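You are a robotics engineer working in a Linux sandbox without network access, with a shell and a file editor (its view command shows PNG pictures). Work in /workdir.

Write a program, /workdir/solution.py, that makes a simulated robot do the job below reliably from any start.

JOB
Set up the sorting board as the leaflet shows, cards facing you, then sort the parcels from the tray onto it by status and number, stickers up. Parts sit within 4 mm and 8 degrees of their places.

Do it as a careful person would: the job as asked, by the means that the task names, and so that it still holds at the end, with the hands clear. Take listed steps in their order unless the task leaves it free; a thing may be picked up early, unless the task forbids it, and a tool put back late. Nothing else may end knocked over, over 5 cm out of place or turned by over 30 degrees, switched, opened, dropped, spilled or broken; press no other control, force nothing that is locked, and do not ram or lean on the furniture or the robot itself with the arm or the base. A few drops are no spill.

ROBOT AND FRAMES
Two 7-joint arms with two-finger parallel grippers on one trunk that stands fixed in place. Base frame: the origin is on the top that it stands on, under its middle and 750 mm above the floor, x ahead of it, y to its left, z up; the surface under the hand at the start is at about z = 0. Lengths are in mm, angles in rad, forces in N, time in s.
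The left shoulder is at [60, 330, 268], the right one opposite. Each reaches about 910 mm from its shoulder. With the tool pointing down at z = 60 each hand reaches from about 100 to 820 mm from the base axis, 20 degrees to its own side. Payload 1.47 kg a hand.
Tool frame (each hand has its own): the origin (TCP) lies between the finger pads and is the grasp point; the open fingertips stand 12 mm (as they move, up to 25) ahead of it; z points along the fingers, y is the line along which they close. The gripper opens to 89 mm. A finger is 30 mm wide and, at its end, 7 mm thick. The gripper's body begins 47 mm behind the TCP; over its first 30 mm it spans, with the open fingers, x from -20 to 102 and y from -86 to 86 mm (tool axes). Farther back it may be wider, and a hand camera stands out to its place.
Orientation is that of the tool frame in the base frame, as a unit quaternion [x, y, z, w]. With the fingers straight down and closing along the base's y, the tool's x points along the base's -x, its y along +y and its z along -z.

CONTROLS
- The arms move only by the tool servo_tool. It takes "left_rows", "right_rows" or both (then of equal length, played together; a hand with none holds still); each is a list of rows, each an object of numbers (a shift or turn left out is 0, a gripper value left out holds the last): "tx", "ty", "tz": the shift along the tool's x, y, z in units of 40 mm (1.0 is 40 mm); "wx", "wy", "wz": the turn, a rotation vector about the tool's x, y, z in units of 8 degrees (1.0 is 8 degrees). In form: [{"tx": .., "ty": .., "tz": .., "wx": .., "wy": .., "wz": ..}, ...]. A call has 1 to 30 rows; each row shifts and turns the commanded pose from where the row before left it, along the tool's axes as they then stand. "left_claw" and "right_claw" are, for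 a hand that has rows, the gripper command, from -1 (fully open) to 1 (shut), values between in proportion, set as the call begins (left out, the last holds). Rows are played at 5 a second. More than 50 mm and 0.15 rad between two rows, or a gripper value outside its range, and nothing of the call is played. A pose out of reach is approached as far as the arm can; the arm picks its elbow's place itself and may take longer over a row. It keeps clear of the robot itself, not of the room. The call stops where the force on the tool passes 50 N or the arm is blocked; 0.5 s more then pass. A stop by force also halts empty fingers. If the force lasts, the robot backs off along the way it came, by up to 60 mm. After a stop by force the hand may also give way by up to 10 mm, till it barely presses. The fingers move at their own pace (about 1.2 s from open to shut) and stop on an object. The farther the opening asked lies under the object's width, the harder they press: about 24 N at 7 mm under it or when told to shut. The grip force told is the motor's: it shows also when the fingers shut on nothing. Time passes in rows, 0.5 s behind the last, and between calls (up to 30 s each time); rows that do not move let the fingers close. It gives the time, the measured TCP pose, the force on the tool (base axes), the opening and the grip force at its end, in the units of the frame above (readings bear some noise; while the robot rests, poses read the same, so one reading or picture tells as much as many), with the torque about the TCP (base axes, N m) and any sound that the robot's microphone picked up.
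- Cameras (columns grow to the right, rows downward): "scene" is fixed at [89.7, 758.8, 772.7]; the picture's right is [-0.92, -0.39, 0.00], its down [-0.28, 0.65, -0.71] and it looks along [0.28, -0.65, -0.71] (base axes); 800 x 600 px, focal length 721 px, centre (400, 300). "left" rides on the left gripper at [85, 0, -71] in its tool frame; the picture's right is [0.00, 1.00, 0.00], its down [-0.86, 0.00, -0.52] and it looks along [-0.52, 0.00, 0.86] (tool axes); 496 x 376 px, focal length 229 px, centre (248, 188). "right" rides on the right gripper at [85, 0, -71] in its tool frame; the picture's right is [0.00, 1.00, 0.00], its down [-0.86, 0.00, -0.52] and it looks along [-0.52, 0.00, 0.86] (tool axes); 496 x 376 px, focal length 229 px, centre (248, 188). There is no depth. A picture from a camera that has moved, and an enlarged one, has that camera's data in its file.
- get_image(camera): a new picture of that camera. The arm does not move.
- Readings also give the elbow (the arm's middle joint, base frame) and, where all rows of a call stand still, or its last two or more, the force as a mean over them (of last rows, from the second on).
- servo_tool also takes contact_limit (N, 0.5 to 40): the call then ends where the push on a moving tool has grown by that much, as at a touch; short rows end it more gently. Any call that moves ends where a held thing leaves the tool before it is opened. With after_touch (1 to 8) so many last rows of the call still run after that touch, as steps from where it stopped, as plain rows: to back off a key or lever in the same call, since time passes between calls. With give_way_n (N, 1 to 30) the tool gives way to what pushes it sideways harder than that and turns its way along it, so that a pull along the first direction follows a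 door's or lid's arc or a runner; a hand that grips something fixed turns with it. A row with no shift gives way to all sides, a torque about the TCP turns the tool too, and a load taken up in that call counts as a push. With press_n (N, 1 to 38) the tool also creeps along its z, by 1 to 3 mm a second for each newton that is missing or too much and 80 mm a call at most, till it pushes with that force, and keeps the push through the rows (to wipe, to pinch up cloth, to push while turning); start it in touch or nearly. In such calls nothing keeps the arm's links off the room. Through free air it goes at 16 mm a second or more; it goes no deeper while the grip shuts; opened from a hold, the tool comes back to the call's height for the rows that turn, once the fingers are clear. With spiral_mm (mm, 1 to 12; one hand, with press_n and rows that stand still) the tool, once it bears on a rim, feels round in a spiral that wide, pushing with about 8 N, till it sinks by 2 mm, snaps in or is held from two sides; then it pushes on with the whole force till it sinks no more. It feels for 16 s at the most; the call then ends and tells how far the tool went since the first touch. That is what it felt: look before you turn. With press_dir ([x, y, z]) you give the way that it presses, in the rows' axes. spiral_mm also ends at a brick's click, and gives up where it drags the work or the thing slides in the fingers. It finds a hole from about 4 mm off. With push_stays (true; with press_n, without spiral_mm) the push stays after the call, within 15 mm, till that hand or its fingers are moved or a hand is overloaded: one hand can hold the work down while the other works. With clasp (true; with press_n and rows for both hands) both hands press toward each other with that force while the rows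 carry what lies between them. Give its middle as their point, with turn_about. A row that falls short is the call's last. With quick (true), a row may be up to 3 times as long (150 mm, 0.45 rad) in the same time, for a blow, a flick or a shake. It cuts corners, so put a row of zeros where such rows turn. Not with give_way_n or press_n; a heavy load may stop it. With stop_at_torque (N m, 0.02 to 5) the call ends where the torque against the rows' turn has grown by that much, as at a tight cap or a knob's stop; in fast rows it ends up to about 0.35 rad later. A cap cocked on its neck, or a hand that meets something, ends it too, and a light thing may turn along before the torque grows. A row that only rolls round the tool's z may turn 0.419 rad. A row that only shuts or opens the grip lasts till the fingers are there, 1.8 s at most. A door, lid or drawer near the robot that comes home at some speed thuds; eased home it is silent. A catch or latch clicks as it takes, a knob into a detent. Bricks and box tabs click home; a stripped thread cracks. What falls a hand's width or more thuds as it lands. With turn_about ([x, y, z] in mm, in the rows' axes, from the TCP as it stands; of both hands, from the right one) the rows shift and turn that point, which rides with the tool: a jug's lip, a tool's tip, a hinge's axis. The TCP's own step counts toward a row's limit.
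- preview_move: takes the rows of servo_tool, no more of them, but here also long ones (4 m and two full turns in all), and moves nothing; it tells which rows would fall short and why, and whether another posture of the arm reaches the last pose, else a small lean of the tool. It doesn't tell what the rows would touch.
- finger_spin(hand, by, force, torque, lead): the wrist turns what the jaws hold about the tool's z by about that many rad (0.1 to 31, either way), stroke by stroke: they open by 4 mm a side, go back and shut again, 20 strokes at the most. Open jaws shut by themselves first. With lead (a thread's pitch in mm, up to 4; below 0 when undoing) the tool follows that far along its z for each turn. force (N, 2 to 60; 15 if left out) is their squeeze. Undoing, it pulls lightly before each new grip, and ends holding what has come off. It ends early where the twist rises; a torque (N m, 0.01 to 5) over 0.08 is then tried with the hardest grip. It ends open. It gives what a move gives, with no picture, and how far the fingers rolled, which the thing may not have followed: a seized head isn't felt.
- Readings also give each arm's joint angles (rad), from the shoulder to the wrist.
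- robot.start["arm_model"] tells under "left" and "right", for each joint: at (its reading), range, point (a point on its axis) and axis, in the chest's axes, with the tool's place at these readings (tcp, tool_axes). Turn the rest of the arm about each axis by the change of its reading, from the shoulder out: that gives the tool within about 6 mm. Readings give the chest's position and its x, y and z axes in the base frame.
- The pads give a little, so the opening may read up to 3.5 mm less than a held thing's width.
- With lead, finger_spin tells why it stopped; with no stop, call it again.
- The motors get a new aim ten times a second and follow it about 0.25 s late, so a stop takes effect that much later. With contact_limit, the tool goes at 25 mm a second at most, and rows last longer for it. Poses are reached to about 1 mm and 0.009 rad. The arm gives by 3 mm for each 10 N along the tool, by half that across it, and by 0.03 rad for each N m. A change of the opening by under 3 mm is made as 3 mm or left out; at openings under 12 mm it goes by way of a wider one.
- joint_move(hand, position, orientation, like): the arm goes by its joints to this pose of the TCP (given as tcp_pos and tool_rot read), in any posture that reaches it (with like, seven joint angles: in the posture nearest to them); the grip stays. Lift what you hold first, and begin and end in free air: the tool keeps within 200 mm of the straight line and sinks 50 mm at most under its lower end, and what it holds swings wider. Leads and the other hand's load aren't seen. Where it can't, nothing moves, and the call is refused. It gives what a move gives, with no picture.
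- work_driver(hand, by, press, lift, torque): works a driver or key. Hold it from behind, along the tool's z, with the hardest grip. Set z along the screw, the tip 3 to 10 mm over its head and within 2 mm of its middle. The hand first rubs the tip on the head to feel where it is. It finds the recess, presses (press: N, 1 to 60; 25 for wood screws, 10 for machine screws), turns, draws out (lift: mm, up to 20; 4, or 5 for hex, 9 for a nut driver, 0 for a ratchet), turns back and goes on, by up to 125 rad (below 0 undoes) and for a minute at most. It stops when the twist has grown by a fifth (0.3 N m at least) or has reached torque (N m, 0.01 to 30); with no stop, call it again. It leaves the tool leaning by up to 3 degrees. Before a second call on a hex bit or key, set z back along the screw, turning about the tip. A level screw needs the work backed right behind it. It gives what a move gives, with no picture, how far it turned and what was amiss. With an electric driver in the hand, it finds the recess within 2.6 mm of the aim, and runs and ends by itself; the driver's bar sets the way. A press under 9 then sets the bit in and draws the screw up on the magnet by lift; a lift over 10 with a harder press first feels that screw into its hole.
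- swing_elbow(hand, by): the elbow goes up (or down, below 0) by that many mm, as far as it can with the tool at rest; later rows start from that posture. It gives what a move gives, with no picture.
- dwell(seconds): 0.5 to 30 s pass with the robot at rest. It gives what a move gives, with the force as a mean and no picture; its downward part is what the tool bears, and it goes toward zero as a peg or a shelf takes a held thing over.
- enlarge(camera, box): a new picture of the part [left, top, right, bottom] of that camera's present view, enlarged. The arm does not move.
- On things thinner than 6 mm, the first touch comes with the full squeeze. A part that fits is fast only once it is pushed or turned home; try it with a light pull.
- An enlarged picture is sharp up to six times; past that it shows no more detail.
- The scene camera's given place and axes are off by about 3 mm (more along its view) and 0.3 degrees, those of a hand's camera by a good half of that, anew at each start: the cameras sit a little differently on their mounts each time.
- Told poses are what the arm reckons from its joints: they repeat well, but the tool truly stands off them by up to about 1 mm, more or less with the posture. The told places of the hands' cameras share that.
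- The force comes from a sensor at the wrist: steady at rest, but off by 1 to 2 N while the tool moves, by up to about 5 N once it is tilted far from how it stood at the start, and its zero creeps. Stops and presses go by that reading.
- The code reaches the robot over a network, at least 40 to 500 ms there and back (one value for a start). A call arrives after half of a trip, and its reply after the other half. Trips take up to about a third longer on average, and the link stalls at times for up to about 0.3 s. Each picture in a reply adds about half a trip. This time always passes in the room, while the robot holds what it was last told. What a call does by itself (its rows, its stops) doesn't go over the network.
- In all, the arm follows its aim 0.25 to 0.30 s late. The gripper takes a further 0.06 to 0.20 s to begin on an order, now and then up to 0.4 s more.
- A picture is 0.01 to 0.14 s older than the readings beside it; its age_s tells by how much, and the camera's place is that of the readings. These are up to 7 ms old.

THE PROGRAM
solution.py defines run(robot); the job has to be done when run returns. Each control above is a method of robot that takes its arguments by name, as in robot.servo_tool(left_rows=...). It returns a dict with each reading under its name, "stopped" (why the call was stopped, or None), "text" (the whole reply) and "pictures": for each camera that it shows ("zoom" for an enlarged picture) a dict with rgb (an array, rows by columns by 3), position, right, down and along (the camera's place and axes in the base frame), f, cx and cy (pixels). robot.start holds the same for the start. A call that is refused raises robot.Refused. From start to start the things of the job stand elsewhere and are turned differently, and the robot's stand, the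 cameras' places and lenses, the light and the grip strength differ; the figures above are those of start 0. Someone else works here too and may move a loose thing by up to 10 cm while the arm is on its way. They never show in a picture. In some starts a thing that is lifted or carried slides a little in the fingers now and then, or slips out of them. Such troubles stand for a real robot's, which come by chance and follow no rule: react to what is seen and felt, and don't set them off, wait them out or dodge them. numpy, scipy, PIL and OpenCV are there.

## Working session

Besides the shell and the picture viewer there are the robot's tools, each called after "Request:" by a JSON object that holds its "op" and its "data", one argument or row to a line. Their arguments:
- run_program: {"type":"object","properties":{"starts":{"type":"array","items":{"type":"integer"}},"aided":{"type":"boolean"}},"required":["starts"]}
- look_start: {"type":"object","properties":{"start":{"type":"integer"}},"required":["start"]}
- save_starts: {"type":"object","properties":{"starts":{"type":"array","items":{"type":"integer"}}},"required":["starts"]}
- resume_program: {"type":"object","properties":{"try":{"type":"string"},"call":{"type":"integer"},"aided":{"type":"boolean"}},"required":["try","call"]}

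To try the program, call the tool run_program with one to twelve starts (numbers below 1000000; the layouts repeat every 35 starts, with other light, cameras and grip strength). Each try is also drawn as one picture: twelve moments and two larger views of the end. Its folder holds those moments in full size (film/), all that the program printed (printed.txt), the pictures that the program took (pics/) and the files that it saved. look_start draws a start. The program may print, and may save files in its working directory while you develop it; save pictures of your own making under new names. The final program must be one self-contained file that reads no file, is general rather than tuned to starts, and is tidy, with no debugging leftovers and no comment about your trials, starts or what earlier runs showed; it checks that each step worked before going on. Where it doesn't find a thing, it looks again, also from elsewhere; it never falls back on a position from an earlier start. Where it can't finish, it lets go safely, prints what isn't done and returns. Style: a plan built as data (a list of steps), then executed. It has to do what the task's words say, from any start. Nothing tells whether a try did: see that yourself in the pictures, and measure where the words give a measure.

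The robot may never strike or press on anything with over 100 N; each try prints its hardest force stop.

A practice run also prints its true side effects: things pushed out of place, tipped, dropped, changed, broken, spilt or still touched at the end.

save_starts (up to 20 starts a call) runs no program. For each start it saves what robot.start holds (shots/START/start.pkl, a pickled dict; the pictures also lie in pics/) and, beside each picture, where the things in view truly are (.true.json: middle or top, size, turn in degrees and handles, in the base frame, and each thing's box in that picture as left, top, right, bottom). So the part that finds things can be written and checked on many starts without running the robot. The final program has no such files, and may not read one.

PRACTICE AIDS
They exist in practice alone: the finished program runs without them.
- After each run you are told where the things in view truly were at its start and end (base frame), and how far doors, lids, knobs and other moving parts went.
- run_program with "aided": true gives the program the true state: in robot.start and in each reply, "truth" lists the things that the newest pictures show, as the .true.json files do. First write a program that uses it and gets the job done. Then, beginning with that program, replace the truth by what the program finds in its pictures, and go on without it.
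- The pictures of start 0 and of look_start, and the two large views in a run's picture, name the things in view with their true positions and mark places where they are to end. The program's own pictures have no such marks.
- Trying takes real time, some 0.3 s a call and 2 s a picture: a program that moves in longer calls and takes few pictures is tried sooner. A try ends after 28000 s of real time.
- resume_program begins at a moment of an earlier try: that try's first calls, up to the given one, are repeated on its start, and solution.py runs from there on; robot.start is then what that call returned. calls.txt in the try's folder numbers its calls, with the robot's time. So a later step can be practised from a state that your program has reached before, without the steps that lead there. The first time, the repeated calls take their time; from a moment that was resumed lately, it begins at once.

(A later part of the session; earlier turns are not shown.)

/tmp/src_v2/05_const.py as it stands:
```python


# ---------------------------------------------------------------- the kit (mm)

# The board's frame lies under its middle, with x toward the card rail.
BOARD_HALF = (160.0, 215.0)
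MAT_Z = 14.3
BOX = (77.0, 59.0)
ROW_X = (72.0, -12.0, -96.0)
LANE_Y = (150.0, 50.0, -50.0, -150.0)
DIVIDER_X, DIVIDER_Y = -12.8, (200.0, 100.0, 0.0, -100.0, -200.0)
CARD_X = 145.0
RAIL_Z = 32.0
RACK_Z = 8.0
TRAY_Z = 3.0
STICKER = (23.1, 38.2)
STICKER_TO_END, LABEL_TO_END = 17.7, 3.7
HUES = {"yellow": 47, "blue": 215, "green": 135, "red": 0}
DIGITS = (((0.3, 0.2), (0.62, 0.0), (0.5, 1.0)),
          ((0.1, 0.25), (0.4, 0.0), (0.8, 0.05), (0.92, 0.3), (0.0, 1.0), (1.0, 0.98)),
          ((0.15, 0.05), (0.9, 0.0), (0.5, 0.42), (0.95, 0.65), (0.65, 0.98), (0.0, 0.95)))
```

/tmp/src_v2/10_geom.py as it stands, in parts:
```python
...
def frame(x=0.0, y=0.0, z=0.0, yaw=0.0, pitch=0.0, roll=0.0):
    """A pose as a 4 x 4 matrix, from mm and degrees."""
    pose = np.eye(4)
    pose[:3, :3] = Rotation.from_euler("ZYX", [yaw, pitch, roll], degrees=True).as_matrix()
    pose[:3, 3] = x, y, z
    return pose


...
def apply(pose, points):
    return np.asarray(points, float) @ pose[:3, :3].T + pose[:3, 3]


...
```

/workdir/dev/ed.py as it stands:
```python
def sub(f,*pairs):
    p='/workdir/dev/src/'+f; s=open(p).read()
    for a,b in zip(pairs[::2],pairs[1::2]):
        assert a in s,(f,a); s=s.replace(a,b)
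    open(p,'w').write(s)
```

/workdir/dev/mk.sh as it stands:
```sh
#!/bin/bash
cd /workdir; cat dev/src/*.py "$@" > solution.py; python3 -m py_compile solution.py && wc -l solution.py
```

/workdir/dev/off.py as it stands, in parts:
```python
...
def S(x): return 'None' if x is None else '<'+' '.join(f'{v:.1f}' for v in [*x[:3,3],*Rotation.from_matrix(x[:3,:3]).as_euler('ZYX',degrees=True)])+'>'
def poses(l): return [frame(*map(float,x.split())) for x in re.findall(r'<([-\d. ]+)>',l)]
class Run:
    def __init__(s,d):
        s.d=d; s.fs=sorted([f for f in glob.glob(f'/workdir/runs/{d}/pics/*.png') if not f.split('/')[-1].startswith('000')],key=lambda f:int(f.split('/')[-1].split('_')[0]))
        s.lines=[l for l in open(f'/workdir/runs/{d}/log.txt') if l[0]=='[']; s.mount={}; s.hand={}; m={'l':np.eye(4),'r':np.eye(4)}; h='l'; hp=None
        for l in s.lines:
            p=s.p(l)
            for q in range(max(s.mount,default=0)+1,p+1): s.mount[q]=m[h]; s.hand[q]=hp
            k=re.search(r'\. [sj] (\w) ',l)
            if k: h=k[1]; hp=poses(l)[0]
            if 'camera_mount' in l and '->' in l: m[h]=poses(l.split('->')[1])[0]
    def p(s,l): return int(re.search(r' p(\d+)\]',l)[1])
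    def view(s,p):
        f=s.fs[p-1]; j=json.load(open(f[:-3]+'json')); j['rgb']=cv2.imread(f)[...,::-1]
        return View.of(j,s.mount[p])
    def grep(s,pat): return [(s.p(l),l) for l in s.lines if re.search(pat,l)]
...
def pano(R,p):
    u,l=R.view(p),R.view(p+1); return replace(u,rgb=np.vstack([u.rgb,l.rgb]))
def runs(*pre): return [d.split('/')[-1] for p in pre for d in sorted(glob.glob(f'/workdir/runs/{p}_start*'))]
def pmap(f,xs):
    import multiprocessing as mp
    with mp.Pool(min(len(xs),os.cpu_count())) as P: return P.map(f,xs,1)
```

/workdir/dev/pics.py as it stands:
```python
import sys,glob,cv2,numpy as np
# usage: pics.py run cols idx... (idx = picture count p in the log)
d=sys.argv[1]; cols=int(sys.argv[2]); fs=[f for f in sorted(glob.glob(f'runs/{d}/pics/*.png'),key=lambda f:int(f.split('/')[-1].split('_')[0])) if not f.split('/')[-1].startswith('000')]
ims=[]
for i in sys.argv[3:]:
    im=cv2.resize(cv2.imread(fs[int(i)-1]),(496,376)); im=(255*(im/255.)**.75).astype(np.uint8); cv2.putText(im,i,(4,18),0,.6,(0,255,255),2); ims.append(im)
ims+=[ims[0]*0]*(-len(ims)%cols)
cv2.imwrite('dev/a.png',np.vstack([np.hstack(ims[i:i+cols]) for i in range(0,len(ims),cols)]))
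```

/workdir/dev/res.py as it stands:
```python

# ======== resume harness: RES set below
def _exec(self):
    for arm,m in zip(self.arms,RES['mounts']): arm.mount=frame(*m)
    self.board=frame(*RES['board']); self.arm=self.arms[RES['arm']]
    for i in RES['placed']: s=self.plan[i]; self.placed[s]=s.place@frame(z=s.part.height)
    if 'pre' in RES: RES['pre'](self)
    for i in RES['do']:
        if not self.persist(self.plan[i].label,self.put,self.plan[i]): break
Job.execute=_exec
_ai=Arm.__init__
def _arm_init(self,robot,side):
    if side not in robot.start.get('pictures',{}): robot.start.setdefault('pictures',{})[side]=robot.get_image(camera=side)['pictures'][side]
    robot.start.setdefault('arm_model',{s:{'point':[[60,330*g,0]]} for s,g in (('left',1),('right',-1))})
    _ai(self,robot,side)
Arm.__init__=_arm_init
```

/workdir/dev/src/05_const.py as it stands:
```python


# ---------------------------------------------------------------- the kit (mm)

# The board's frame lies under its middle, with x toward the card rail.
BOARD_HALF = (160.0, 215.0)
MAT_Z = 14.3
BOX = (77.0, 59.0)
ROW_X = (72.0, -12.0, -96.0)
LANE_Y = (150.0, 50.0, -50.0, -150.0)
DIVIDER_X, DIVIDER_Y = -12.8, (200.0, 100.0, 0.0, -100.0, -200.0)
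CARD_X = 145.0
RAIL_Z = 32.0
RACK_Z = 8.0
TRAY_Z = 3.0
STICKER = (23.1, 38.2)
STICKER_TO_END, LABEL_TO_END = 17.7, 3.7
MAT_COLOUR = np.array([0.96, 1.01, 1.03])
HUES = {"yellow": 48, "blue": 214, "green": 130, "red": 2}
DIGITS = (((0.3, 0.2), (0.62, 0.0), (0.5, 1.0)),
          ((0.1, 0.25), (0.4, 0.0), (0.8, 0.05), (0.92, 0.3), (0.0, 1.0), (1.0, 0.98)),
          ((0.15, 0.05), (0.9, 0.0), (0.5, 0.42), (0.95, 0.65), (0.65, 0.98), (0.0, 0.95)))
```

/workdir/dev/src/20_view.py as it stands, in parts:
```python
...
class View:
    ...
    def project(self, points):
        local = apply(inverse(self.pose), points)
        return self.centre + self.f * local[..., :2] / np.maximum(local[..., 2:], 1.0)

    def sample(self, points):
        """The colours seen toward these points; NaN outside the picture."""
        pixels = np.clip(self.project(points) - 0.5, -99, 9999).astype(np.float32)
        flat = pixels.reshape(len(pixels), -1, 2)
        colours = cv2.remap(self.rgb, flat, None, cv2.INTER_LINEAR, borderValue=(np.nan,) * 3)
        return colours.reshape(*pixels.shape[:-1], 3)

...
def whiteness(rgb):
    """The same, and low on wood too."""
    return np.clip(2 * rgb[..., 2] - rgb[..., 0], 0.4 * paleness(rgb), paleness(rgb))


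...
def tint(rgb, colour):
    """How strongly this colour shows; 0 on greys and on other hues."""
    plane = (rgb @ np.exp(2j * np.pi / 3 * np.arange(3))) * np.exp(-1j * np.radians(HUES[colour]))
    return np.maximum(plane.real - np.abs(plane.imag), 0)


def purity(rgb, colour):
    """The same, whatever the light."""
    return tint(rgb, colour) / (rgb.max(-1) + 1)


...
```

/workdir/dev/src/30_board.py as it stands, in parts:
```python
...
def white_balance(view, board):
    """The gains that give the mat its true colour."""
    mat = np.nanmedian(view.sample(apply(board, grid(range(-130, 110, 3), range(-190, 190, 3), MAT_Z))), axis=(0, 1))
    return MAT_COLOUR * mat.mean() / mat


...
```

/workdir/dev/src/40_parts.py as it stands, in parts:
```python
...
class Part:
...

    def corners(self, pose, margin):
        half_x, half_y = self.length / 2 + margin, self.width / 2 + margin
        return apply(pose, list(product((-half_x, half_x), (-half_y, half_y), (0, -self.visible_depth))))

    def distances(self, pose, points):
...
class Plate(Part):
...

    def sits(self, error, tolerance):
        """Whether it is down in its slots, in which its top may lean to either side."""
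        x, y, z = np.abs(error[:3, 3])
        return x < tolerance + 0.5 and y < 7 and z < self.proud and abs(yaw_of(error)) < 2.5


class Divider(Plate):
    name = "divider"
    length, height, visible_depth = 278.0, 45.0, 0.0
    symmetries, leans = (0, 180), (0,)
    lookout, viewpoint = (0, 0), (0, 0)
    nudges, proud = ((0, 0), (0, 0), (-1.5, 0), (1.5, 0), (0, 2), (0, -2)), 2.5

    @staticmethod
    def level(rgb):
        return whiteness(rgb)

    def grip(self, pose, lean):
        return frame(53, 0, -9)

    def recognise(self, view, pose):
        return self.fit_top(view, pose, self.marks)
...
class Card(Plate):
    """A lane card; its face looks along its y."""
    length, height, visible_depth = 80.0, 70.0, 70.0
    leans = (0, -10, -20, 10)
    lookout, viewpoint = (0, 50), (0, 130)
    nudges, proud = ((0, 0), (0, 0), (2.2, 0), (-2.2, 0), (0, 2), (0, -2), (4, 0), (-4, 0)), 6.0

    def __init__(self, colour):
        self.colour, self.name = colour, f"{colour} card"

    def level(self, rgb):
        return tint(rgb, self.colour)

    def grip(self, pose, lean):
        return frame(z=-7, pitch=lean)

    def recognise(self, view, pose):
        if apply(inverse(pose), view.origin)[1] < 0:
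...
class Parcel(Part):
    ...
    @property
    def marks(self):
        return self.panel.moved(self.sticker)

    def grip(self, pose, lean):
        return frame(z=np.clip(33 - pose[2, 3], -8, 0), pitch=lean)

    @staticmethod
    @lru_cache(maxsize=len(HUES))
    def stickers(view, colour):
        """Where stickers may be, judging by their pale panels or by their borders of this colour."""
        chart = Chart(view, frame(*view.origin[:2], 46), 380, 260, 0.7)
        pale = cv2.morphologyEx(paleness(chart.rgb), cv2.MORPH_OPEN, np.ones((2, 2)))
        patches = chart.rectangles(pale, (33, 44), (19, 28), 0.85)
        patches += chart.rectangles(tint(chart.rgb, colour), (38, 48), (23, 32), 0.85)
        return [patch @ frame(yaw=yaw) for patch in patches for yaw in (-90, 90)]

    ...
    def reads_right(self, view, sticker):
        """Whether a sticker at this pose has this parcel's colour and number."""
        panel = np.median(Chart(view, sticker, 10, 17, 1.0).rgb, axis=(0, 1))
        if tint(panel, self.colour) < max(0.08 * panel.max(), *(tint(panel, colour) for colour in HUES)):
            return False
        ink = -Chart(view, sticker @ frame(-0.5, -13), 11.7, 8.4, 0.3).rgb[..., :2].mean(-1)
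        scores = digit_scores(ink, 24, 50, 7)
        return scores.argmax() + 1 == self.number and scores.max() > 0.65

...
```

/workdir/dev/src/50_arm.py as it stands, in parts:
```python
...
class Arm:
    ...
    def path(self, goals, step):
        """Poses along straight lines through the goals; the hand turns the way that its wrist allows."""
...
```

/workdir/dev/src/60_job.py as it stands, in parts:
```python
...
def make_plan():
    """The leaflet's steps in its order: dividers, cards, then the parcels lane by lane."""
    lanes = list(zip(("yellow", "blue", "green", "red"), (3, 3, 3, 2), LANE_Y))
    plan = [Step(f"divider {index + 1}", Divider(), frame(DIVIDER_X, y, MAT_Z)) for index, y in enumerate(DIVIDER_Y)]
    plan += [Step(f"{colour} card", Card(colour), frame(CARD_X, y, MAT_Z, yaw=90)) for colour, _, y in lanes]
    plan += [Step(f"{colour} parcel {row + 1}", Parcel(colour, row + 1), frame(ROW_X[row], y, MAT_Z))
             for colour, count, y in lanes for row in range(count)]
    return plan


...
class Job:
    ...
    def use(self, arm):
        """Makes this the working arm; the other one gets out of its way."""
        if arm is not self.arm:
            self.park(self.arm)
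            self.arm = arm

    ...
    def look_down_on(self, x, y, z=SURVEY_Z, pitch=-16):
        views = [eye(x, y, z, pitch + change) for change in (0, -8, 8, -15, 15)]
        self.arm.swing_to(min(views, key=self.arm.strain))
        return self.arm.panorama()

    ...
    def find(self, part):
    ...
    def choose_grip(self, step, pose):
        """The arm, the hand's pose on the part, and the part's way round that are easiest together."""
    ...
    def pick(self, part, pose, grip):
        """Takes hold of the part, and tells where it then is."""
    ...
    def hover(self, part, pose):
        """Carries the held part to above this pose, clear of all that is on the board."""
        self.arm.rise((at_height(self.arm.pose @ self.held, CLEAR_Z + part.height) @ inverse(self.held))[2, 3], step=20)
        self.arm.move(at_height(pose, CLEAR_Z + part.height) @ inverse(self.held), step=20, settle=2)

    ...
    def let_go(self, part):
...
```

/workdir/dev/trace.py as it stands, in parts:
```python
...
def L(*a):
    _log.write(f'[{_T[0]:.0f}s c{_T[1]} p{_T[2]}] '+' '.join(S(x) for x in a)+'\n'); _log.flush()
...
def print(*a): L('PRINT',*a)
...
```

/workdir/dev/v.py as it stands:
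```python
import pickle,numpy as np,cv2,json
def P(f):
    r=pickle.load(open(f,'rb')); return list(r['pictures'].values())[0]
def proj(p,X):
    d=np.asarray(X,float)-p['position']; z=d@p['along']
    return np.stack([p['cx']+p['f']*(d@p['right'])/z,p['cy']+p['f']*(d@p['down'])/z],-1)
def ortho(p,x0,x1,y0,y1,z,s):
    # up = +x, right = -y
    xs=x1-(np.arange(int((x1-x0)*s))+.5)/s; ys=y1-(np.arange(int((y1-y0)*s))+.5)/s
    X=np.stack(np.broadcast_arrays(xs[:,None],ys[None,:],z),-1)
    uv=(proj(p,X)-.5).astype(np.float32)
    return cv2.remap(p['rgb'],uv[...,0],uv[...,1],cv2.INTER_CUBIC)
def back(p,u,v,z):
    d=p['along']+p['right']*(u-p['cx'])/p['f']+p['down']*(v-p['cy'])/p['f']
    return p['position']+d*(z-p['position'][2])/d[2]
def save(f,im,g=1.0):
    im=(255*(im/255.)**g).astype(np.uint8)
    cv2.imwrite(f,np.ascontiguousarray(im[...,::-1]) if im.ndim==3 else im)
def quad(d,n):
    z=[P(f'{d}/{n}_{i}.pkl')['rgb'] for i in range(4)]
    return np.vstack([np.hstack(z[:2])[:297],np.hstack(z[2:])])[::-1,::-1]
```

```bash
cd /workdir && cat > dev/t3.py <<'E'
from off import *
def hs(c):
    z=c@np.exp(2j*np.pi/3*np.arange(3)); return '%d/%.2f/%d'%(np.degrees(np.angle(z))%360, abs(z)/c.max(),c.max())
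for d in runs('016')[:7]:
    R=Run(d); p,l=R.grep('camera_mount')[1]; b=poses(l)[-1]; g=white_balance(R.view(p-5),b)
    p,l=R.grep('inspect blue card')[0]; b=poses(l)[1]; v=pano(R,p-2); v.rgb*=g
    def m(pts): return hs(np.nanmedian(v.sample(apply(b,list(pts))),0))
    o=f"{d} navy {m(product(range(0,100,3),[197.5],range(25,52,3)))} {m(product(range(0,100,3),[-97.5],range(25,52,3)))} top {m(product(range(0,100,3),[100],[59]))} tray {m(product(range(0,100,3),[250],[5]))} mat {m(product(range(0,100,3),[25],[14]))} rail {m(product([130],range(-80,80),[32]))} table {m(product([185],range(-80,80),[0]))}"
    for c in HUES:
        p,l=R.grep(f'inspect {c} card')[0]; P=poses(R.lines[R.lines.index(l)-1])[1]; v=R.view(p); v.rgb*=g; b=P
        o+=f" |{c[0]} {m(product(range(-35,35),[0],[0]))} {m(product(range(-30,30),[2.5],range(-45,-8)))}"
    print(o[9:])
E
python3 dev/t3.py; python3 dev/pics.py 016_start23 3 $(grep -E "find +\w+ card" runs/016_start23/log.txt | sed -E 's/.* p([0-9]+)\].*/\1/' | head -3)
```

```text
23 navy 230/0.66/39 230/0.67/58 top 107/0.02/138 tray 206/0.17/24 mat 212/0.10/63 rail 35/0.38/89 table 43/0.49/54 |y 45/0.77/146 48/0.39/132 |b 214/0.66/105 211/0.24/102 |g 134/0.61/87 115/0.22/97 |r 2/0.69/156 6/0.30/140
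26 navy 230/0.72/32 229/0.70/57 top 58/0.04/137 tray 211/0.69/53 mat 207/0.13/59 rail 35/0.37/91 table 41/0.56/71 |y 44/0.79/113 47/0.42/92 |b 214/0.67/123 210/0.23/116 |g 136/0.63/90 115/0.22/98 |r 1/0.72/128 6/0.32/114
30 navy 233/0.74/22 229/0.70/56 top 61/0.03/129 tray 208/0.57/72 mat 210/0.14/46 rail 36/0.39/81 table 42/0.56/57 |y 45/0.81/97 47/0.43/89 |b 214/0.66/111 211/0.23/104 |g 134/0.61/87 114/0.22/98 |r 1/0.73/127 7/0.32/116
31 navy 231/0.72/26 230/0.70/49 top 98/0.02/108 tray 214/0.68/42 mat 209/0.13/52 rail 37/0.40/76 table 41/0.56/61 |y 44/0.78/135 47/0.40/124 |b 214/0.67/108 211/0.24/102 |g 133/0.65/68 112/0.23/82 |r 1/0.72/127 6/0.31/114
32 navy 230/0.68/34 229/0.66/69 top 97/0.02/148 tray 208/0.23/19 mat 209/0.11/55 rail 36/0.37/104 table 41/0.58/83 |y 45/0.80/112 49/0.41/102 |b 215/0.63/123 212/0.23/119 |g 133/0.57/104 115/0.21/120 |r 2/0.70/141 7/0.30/129
33 navy 230/0.68/30 231/0.68/42 top 125/0.02/107 tray 201/0.39/19 mat 200/0.12/47 rail 40/0.41/76 table 42/0.59/71 |y 45/0.80/113 49/0.40/102 |b 214/0.68/98 212/0.26/90 |g 131/0.63/76 113/0.22/89 |r 2/0.73/124 6/0.31/110
34 navy 233/0.68/22 230/0.71/53 top 109/0.02/119 tray 215/0.72/39 mat 212/0.13/52 rail 36/0.40/82 table 40/0.50/55 |y 45/0.81/124 48/0.39/110 |b 215/0.69/94 211/0.25/90 |g 131/0.62/91 112/0.22/108 |r 2/0.71/143 8/0.32/129
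```

View /workdir/dev/a.png

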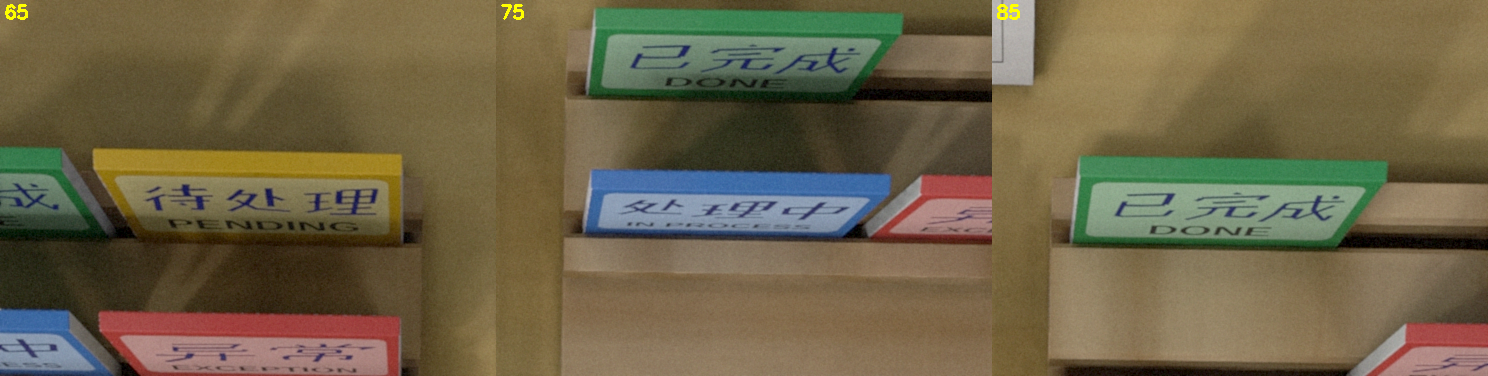

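```bash
cd /workdir && grep -E "camera_mount|>> put +(yellow card|divider 3|yellow parcel 1|green parcel 1)" runs/016_start23/log.txt; cat > dev/r.py <<'E'
def _drops(self):
    for i,(x,y,yaw,roll) in zip((5,6,7,8),((20,150,90,10),(0,50,95,-10),(-20,-85,20,0),(-60,-330,60,12))):
        step=self.plan[i]; part=step.part; pose=self.find(part); arm,grip,turn=self.choose_grip(step,pose); self.use(arm)
        self.pick(part,pose,grip); self.hover(part,self.board@frame(x,y,0,yaw,0,roll)); self.let_go(part)
    for x,y in ((0,100),(-40,-250)):
        for dx,dy in ((0,0),(110,0),(0,110),(-110,0),(0,-110)):
            self.look_down_on(*(self.board@frame(x+dx,y+dy))[:2,3],420); L('PANO')
RES=dict(mounts=[(0,0,0),(0,0,0)],board=(374,1,0,-2),arm=1,placed=range(5),do=[],pre=_drops)
E
python3 - <<'E'
import re
ms=[re.findall(r'<([-\d. ]+)>',l.split('->')[1]) for l in open('/workdir/runs/016_start23/log.txt') if 'camera_mount' in l]
t=lambda s:str(tuple(map(float,s.split())))
s=open('/workdir/dev/r.py').read().replace('[(0,0,0),(0,0,0)]','['+t(ms[0][0])+','+t(ms[1][0])+']').replace('(374,1,0,-2)',t(ms[1][1]))
open('/workdir/dev/r.py','w').write(s)
E
dev/mk.sh dev/trace.py dev/res.py dev/r.py
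```

```text
[32s c25 p8]    camera_mount (, , , , , ) <372.8 2.5 -2.2 -2.1 0.0 0.0> -> (<1.3 1.5 -1.8 -0.0 0.0 0.1>, <372.6 0.5 -0.1 -2.1 0.0 0.0>)
[68s c48 p16]    camera_mount (, , , , , ) <378.2 2.5 -0.3 -2.5 0.0 0.0> -> (<-0.5 1.7 -0.2 0.1 0.1 -0.1>, <375.6 0.8 -0.0 -2.5 0.0 0.0>)
[151s c103 p34] >> put  divider 3
[261s c184 p61] >> put  yellow card
[432s c300 p101] >> put  yellow parcel 1
[665s c465 p155] >> put  green parcel 1
1204 solution.py
```

Request:
{"op": "resume_program", "data": {
  "try": "016_start23",
  "call": 184,
  "aided": true
}}

```text
start 23: the program ran to its end; ended at 392 s after 108 calls; force stops 0; side effects: none; picture: runs/017_start23/film.png
truly, at the start (base frame, mm): sorting board middle [374.0, 1.0, 16.0], turned -92.0 degrees; short divider middle [316.0, -274.0, 31.0], turned -90.0 degrees; short divider middle [316.0, -308.0, 31.0], turned -90.0 degrees; short divider middle [315.0, -342.0, 31.0], turned -90.0 degrees; short divider middle [315.0, -376.0, 31.0], turned -90.0 degrees; short divider middle [315.0, -410.0, 31.0], turned -90.0 degrees; lane card middle [520.0, -387.0, 43.0], turned -90.0 degrees; lane card middle [483.0, -298.0, 43.0], turned -90.0 degrees; lane card middle [521.0, -299.0, 43.0], turned -90.0 degrees; lane card middle [482.0, -386.0, 43.0], turned -90.0 degrees; small parcel middle [461.0, 293.0, 25.0], turned -91.0 degrees; small parcel middle [249.0, 449.0, 22.0], turned -86.0 degrees; small parcel middle [249.0, 293.0, 28.0], turned -91.0 degrees; small parcel middle [461.0, 371.0, 25.0], turned -94.0 degrees; small parcel middle [461.0, 527.0, 21.0], turned -93.0 degrees; small parcel middle [355.0, 449.0, 27.0], turned -88.0 degrees
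truly, at the end (base frame, mm): sorting board middle [374.0, 1.0, 16.0], turned -92.0 degrees; short divider middle [368.0, 201.0, 37.0], turned -92.0 degrees; short divider middle [364.0, 101.0, 37.0], turned -92.0 degrees; short divider middle [361.0, 2.0, 37.0], turned -92.0 degrees; short divider middle [359.0, -100.0, 37.0], turned -92.0 degrees; short divider middle [355.0, -198.0, 37.0], turned -92.0 degrees; lane card middle [418.0, 148.0, 16.0], turned -92.0 degrees; lane card middle [424.0, 53.0, 16.0], turned -87.0 degrees; lane card middle [404.0, -46.0, 16.0], turned 93.0 degrees; lane card middle [322.0, -340.0, 10.0], turned -122.0 degrees; small parcel middle [461.0, 293.0, 25.0], turned -91.0 degrees; small parcel middle [249.0, 449.0, 22.0], turned -86.0 degrees; small parcel middle [249.0, 293.0, 28.0], turned -91.0 degrees; small parcel middle [461.0, 371.0, 25.0], turned -94.0 degrees; small parcel middle [461.0, 527.0, 21.0], turned -93.0 degrees; small parcel middle [355.0, 449.0, 27.0], turned -88.0 degrees
```

```bash
cd /workdir && grep -E "PANO|CRASH|PRINT" runs/017_start23/log.txt | tr '\n' ' '; P=$(grep PANO runs/017_start23/log.txt | sed -E 's/.* p([0-9]+)\].*/\1/' | head -1); python3 dev/pics.py 017_start23 3 $((P-1)) $((P+5)) $((P+15))
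```

```text
[372s c81 p26] PANO [374s c84 p28] PANO [376s c87 p30] PANO [379s c90 p32] PANO [381s c93 p34] PANO [384s c96 p36] PANO [385s c99 p38] PANO [387s c102 p40] PANO [389s c105 p42] PANO [392s c108 p44] PANO 
```

View /workdir/dev/a.png

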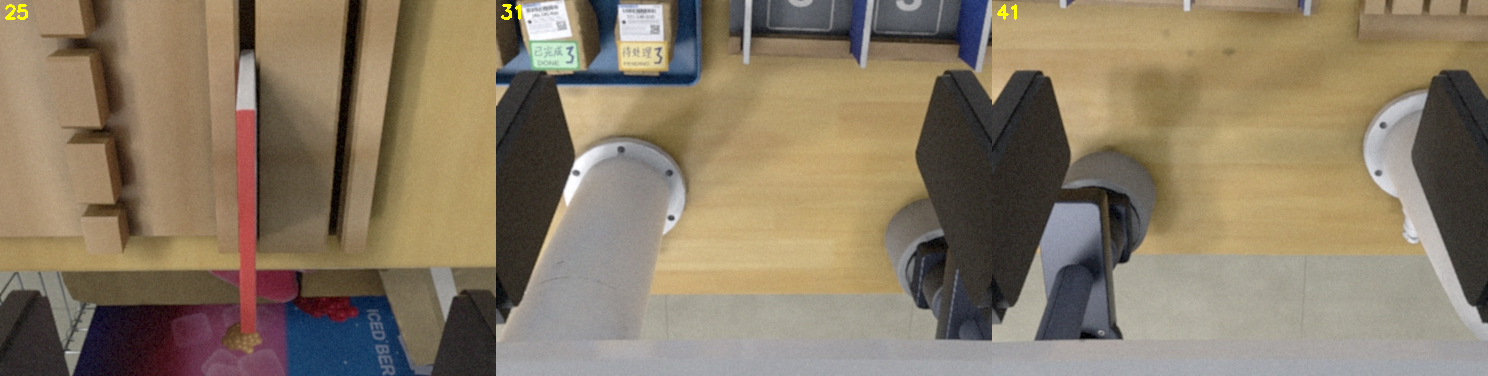

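```bash
cd /workdir && python3 - <<'E'
s=open('/workdir/dev/off.py').read()
s=s.replace("f=s.fs[p-1];","f=s.fs[p-1+len(s.fs)-max(s.mount)];")
s=s.replace("h='l'; hp=None","h='l'; hp=None\n        k=re.search(r'RES=dict\\(mounts=(\\[.*?\\])',open(f'/workdir/runs/{d}/solution.py').read())\n        if k: m=dict(zip('lr',[frame(*x) for x in eval(k[1])]))")
open('/workdir/dev/off.py','w').write(s)
s=open('/workdir/dev/pics.py').read()
s=s.replace("ims=[]\n","ims=[]\nimport re; fs=fs[len(fs)-int(re.findall(r' p(\\d+)\\]',open(f'runs/{d}/log.txt').read())[-1]):]\n",1)
open('/workdir/dev/pics.py','w').write(s)
E
python3 dev/pics.py 017_start23 3 27 31 41
```

```text
(no output)
```

View /workdir/dev/a.png

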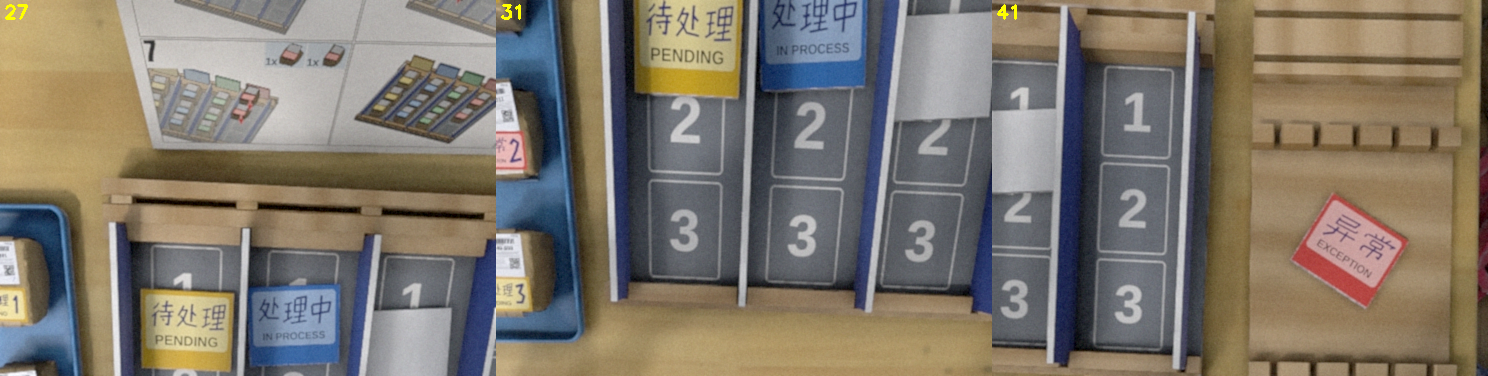

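```bash
cd /workdir && cat > /tmp/e.py <<'E'
import sys; sys.path.insert(0,'/workdir/dev')
from ed import sub
sub('05_const.py','HUES = {"yellow": 48, "blue": 214, "green": 130, "red": 2}','STATUSES = ("yellow", "blue", "green", "red")\nHUES = {"yellow": 47, "blue": 214, "green": 128, "red": 2, "navy": 232}')
sub('60_job.py','zip(("yellow", "blue", "green", "red"), ','zip(STATUSES, ')
sub('40_parts.py','maxsize=len(HUES)','maxsize=len(STATUSES)','for colour in HUES)','for colour in STATUSES)',
'''    def sits(self, error, tolerance):
        """Whether it is down''','''    def pattern(self):
        """Points on its faces and top, and around its faces: their normals, and weights for colour and for white."""
        def across(size):
            inner = np.linspace(10 - size / 2, size / 2 - 10, 5)
            return np.concatenate([inner, np.outer((-1, 1), size / 2 + np.array([-1.3, 1.3, 10])).ravel()])

        entries = [((x, 0, 0), (0, 0, 1), (1, 0)) for x in np.linspace(-0.45, 0.45, 12) * self.length if self.top_is_coloured]
        for x, z, side in product(across(self.length), across(self.height), (-1, 1)):
            weight = 1.0 if abs(x) < self.length / 2 and abs(z) < self.height / 2 else -0.5
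            point = (x, side * self.width / 2, z - self.height / 2)
            entries.append((point, (0, side, 0), (0, weight) if self.is_pale(*point) else (weight, 0)))
        return [np.array(column, np.float32) for column in zip(*entries)]

    def sits(self, error, tolerance):
        """Whether it is down''',
'''    name = "divider"
''','''    name, colour, top_is_coloured = "divider", "navy", False
''',
'''        return whiteness(rgb)
''','''        return whiteness(rgb)

    @staticmethod
    def is_pale(x, y, z):
        return False
''',
'''    leans = (0, -10, -20, 10)
''','''    top_is_coloured = True
    leans = (0, -10, -20, 10)
''',
'''        return tint(rgb, self.colour)
''','''        return tint(rgb, self.colour)

    @staticmethod
    def is_pale(x, y, z):
        return y < 0 or (abs(x) < 36 and -50 < z < -4)
''',
'''    def corners(self, pose, margin):
        half_x, half_y = self.length / 2 + margin, self.width / 2 + margin
        return apply(pose, list(product((-half_x, half_x), (-half_y, half_y), (0, -self.visible_depth))))
''','''    def corners(self, pose, margin, whole=False):
        """The corners of a box round its top, or round as much of it as is worth a look, or round the whole."""
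        half_x, half_y = self.length / 2 + margin, self.width / 2 + margin
        depth = self.height if whole else self.visible_depth
        return apply(pose, list(product((-half_x, half_x), (-half_y, half_y), (0, -depth))))
''')
open('/workdir/dev/src/45_fallen.py','w').write('''

# ---------------------------------------------------------------- plates that have fallen over

def evidence(view, colour, others):
    """A view redrawn as what speaks for this colour and for white; nothing where other parts stand."""
    white = whiteness(view.rgb)
    layers = np.dstack([purity(view.rgb, colour), np.minimum(white / np.percentile(white, 99), 1), 0 * white]) - 0.4
    layers = np.ascontiguousarray(layers, np.float32)
    for other, pose in others:
        outline = cv2.convexHull(np.round(view.project(other.corners(pose, 1.5, whole=True))).astype(np.int32))
        cv2.fillConvexPoly(layers, outline, (0, 0, 0))
    return replace(view, rgb=cv2.GaussianBlur(layers, (0, 0), 0.8))


def search_fallen(plate, views, near, others):
    """The pose of a plate however it lies, or None: random poses are bred by how well the views bear them out."""
    points, normals, weights = plate.pattern()
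    points = points + np.float32([0, 0, plate.height / 2])
    views = [evidence(view, plate.colour, others) for view in views]

    def scores(turns, middles):
        axes, total = turns.inv().as_matrix(), 0
        for view in views:
            toward = view.origin - middles
            cosines = np.einsum("nij,nj->ni", axes, toward / np.linalg.norm(toward, axis=1)[:, None]) @ normals.T
            seen = np.nan_to_num(view.sample(points @ axes + middles[:, None])[..., :2])
            total += np.einsum("np,npc,pc->n", np.maximum(cosines, 0), seen, weights)
        return total / len(views)

    random = np.random.default_rng(0)
    steepest = np.degrees(np.arcsin(60 / plate.length))
    turns = Rotation.from_euler("ZYX", random.uniform(-1, 1, (12000, 3)) * (180, steepest, 180), degrees=True)
    middles = random.normal((*near, 30), (60, 60, 15), (12000, 3))
    for spread in np.geomspace(16, 0.25, 20):
        parents = np.argsort(-scores(turns, middles))[random.integers(10 + 15 * spread, size=1200)]
        flips = Rotation.from_rotvec(np.outer(random.choice((0, 0, 0, 0, 0, 1, 2, 3), 1200), (0, np.pi / 2, 0)))
        wobbles = random.normal(0, spread, (1200, 3)) / (plate.height / 2, plate.length / 2, plate.length / 2)
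        turns = turns[parents] * flips * Rotation.from_rotvec(wobbles)
        middles = random.normal(middles[parents], spread)
    final = scores(turns, middles)
    best = np.argmax(final)
    pose = frame(*middles[best], *turns[best].as_euler("ZYX", degrees=True)) @ frame(z=plate.height / 2)
    return pose, final[best]
''')
E
python3 /tmp/e.py && cat > dev/t3.py <<'E'
from off import *
R=Run('017_start23'); b=frame(375.6,.8,0,-2.5)
others=[(Divider(),b@frame(DIVIDER_X,y,59.3)) for y in DIVIDER_Y]
A=[pano(R,p) for p in range(25,35,2)]; B=[pano(R,p) for p in range(35,45,2)]
R2=Run('013_start7'); C=[pano(R2,p) for p in (21,24,26)]
jobs=[(Card('yellow'),A[1:],(395,150),others),(Card('blue'),A[1:],(375,50),others),(Card('green'),A[1:],(355,-85),others),(Card('red'),B[1:],(300,-330),others),(Card('green'),B[1:],(500,-300),others),(Divider(),A[1:],(400,150),others),(Divider(),C,(320,-52),[])]
def go(i):
    t=time.time(); P=jobs[i][0]; p,s=search_fallen(*jobs[i]); return f'{P.name} {S(p@frame(z=-P.height/2))} up {p[:3,2]} {s:.1f} {time.time()-t:.1f}s'
for l in pmap(go,range(len(jobs))): print(l)
E
python3 dev/t3.py; grep "TRUTH lane" runs/017_start23/log.txt | grep -E " (16|10).0 " | cut -c1-90
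```

```text
yellow card <406.2 -46.2 2.8 -91.7 -17.5 -90.6> up [ 1.   -0.03 -0.01] 10.5 5.1s
blue card <404.9 -45.4 10.0 -88.8 -6.8 -88.0> up [1.   0.03 0.03] 10.6 5.6s
green card <406.4 -45.9 3.4 -91.8 -17.0 -88.2> up [ 1.   -0.02  0.03] 10.6 5.8s
red card <323.7 -340.8 6.6 57.7 0.5 88.9> up [ 0.85 -0.53  0.02] 13.7 5.3s
green card <408.8 -69.4 10.0 176.7 5.3 86.5> up [0.05 1.   0.06] 9.7 5.4s
divider <374.2 202.2 38.8 -1.7 4.5 151.8> up [-0.08 -0.47 -0.88] 2.9 5.1s
divider <306.8 -106.4 20.9 -179.0 -4.0 88.9> up [-0.02  1.    0.02] 19.8 2.4s
[286s c18 p7]    TRUTH lane card 418.0 148.0 16.0 -92.0 90 80.0 5.0 70.0
[313s c36 p12]    TRUTH lane card 424.0 53.0 16.0 -87.0 90 80.0 5.0 70.0
[338s c54 p17]    TRUTH lane card 404.0 -46.0 16.0 93.0 90 80.0 5.0 70.0
[366s c76 p24]    TRUTH lane card 322.0 -340.0 10.0 -122.0 90 80.0 5.0 70.0
```

```bash
cd /workdir && ls dev dev/src runs | head -120 && cat dev/mk.sh && wc -l dev/src/*
```

```text
dev:
a.png
b.png
cal1.py
ed.py
held.py
lg.sh
lib0.py
list.py
m0.png
m12.png
m18.png
m6.png
meas1.py
meas2.py
mk.sh
mont.py
off.py
pics.py
pr.sh
r.py
res.py
slides.py
slips.py
src
t1.py
t2.py
t3.py
t_reach.py
t_survey.py
trace.py
v.py

dev/src:
00_head.py
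05_const.py
10_geom.py
20_view.py
30_board.py
40_parts.py
45_fallen.py
50_arm.py
60_job.py

runs:
002_start1
004_start16
005_start16
006_start46
007_start16
008_start0
008_start10
008_start14
008_start25
008_start3
008_start46
008_start6
008_start8
009_start10
009_start14
009_start25
009_start46
009_start6
009_start8
010_start29
011_start8
012_start0
012_start14
012_start25
012_start29
012_start3
012_start6
013_start1
013_start11
013_start14
013_start2
013_start27
013_start28
013_start29
013_start4
013_start5
013_start6
013_start7
013_start9
014_start29
015_start12
015_start13
015_start14
015_start15
015_start17
015_start18
015_start19
015_start20
015_start21
015_start22
015_start24
015_start7
016_start23
016_start26
016_start30
016_start31
016_start32
016_start33
016_start34
016_start37
016_start41
016_start59
016_start63
016_start81
017_start23
#!/bin/bash
cd /workdir; cat dev/src/*.py "$@" > solution.py; python3 -m py_compile solution.py && wc -l solution.py
   16 dev/src/00_head.py
   23 dev/src/05_const.py
   49 dev/src/10_geom.py
  272 dev/src/20_view.py
   63 dev/src/30_board.py
  235 dev/src/40_parts.py
   44 dev/src/45_fallen.py
  145 dev/src/50_arm.py
  328 dev/src/60_job.py
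 1175 total
```

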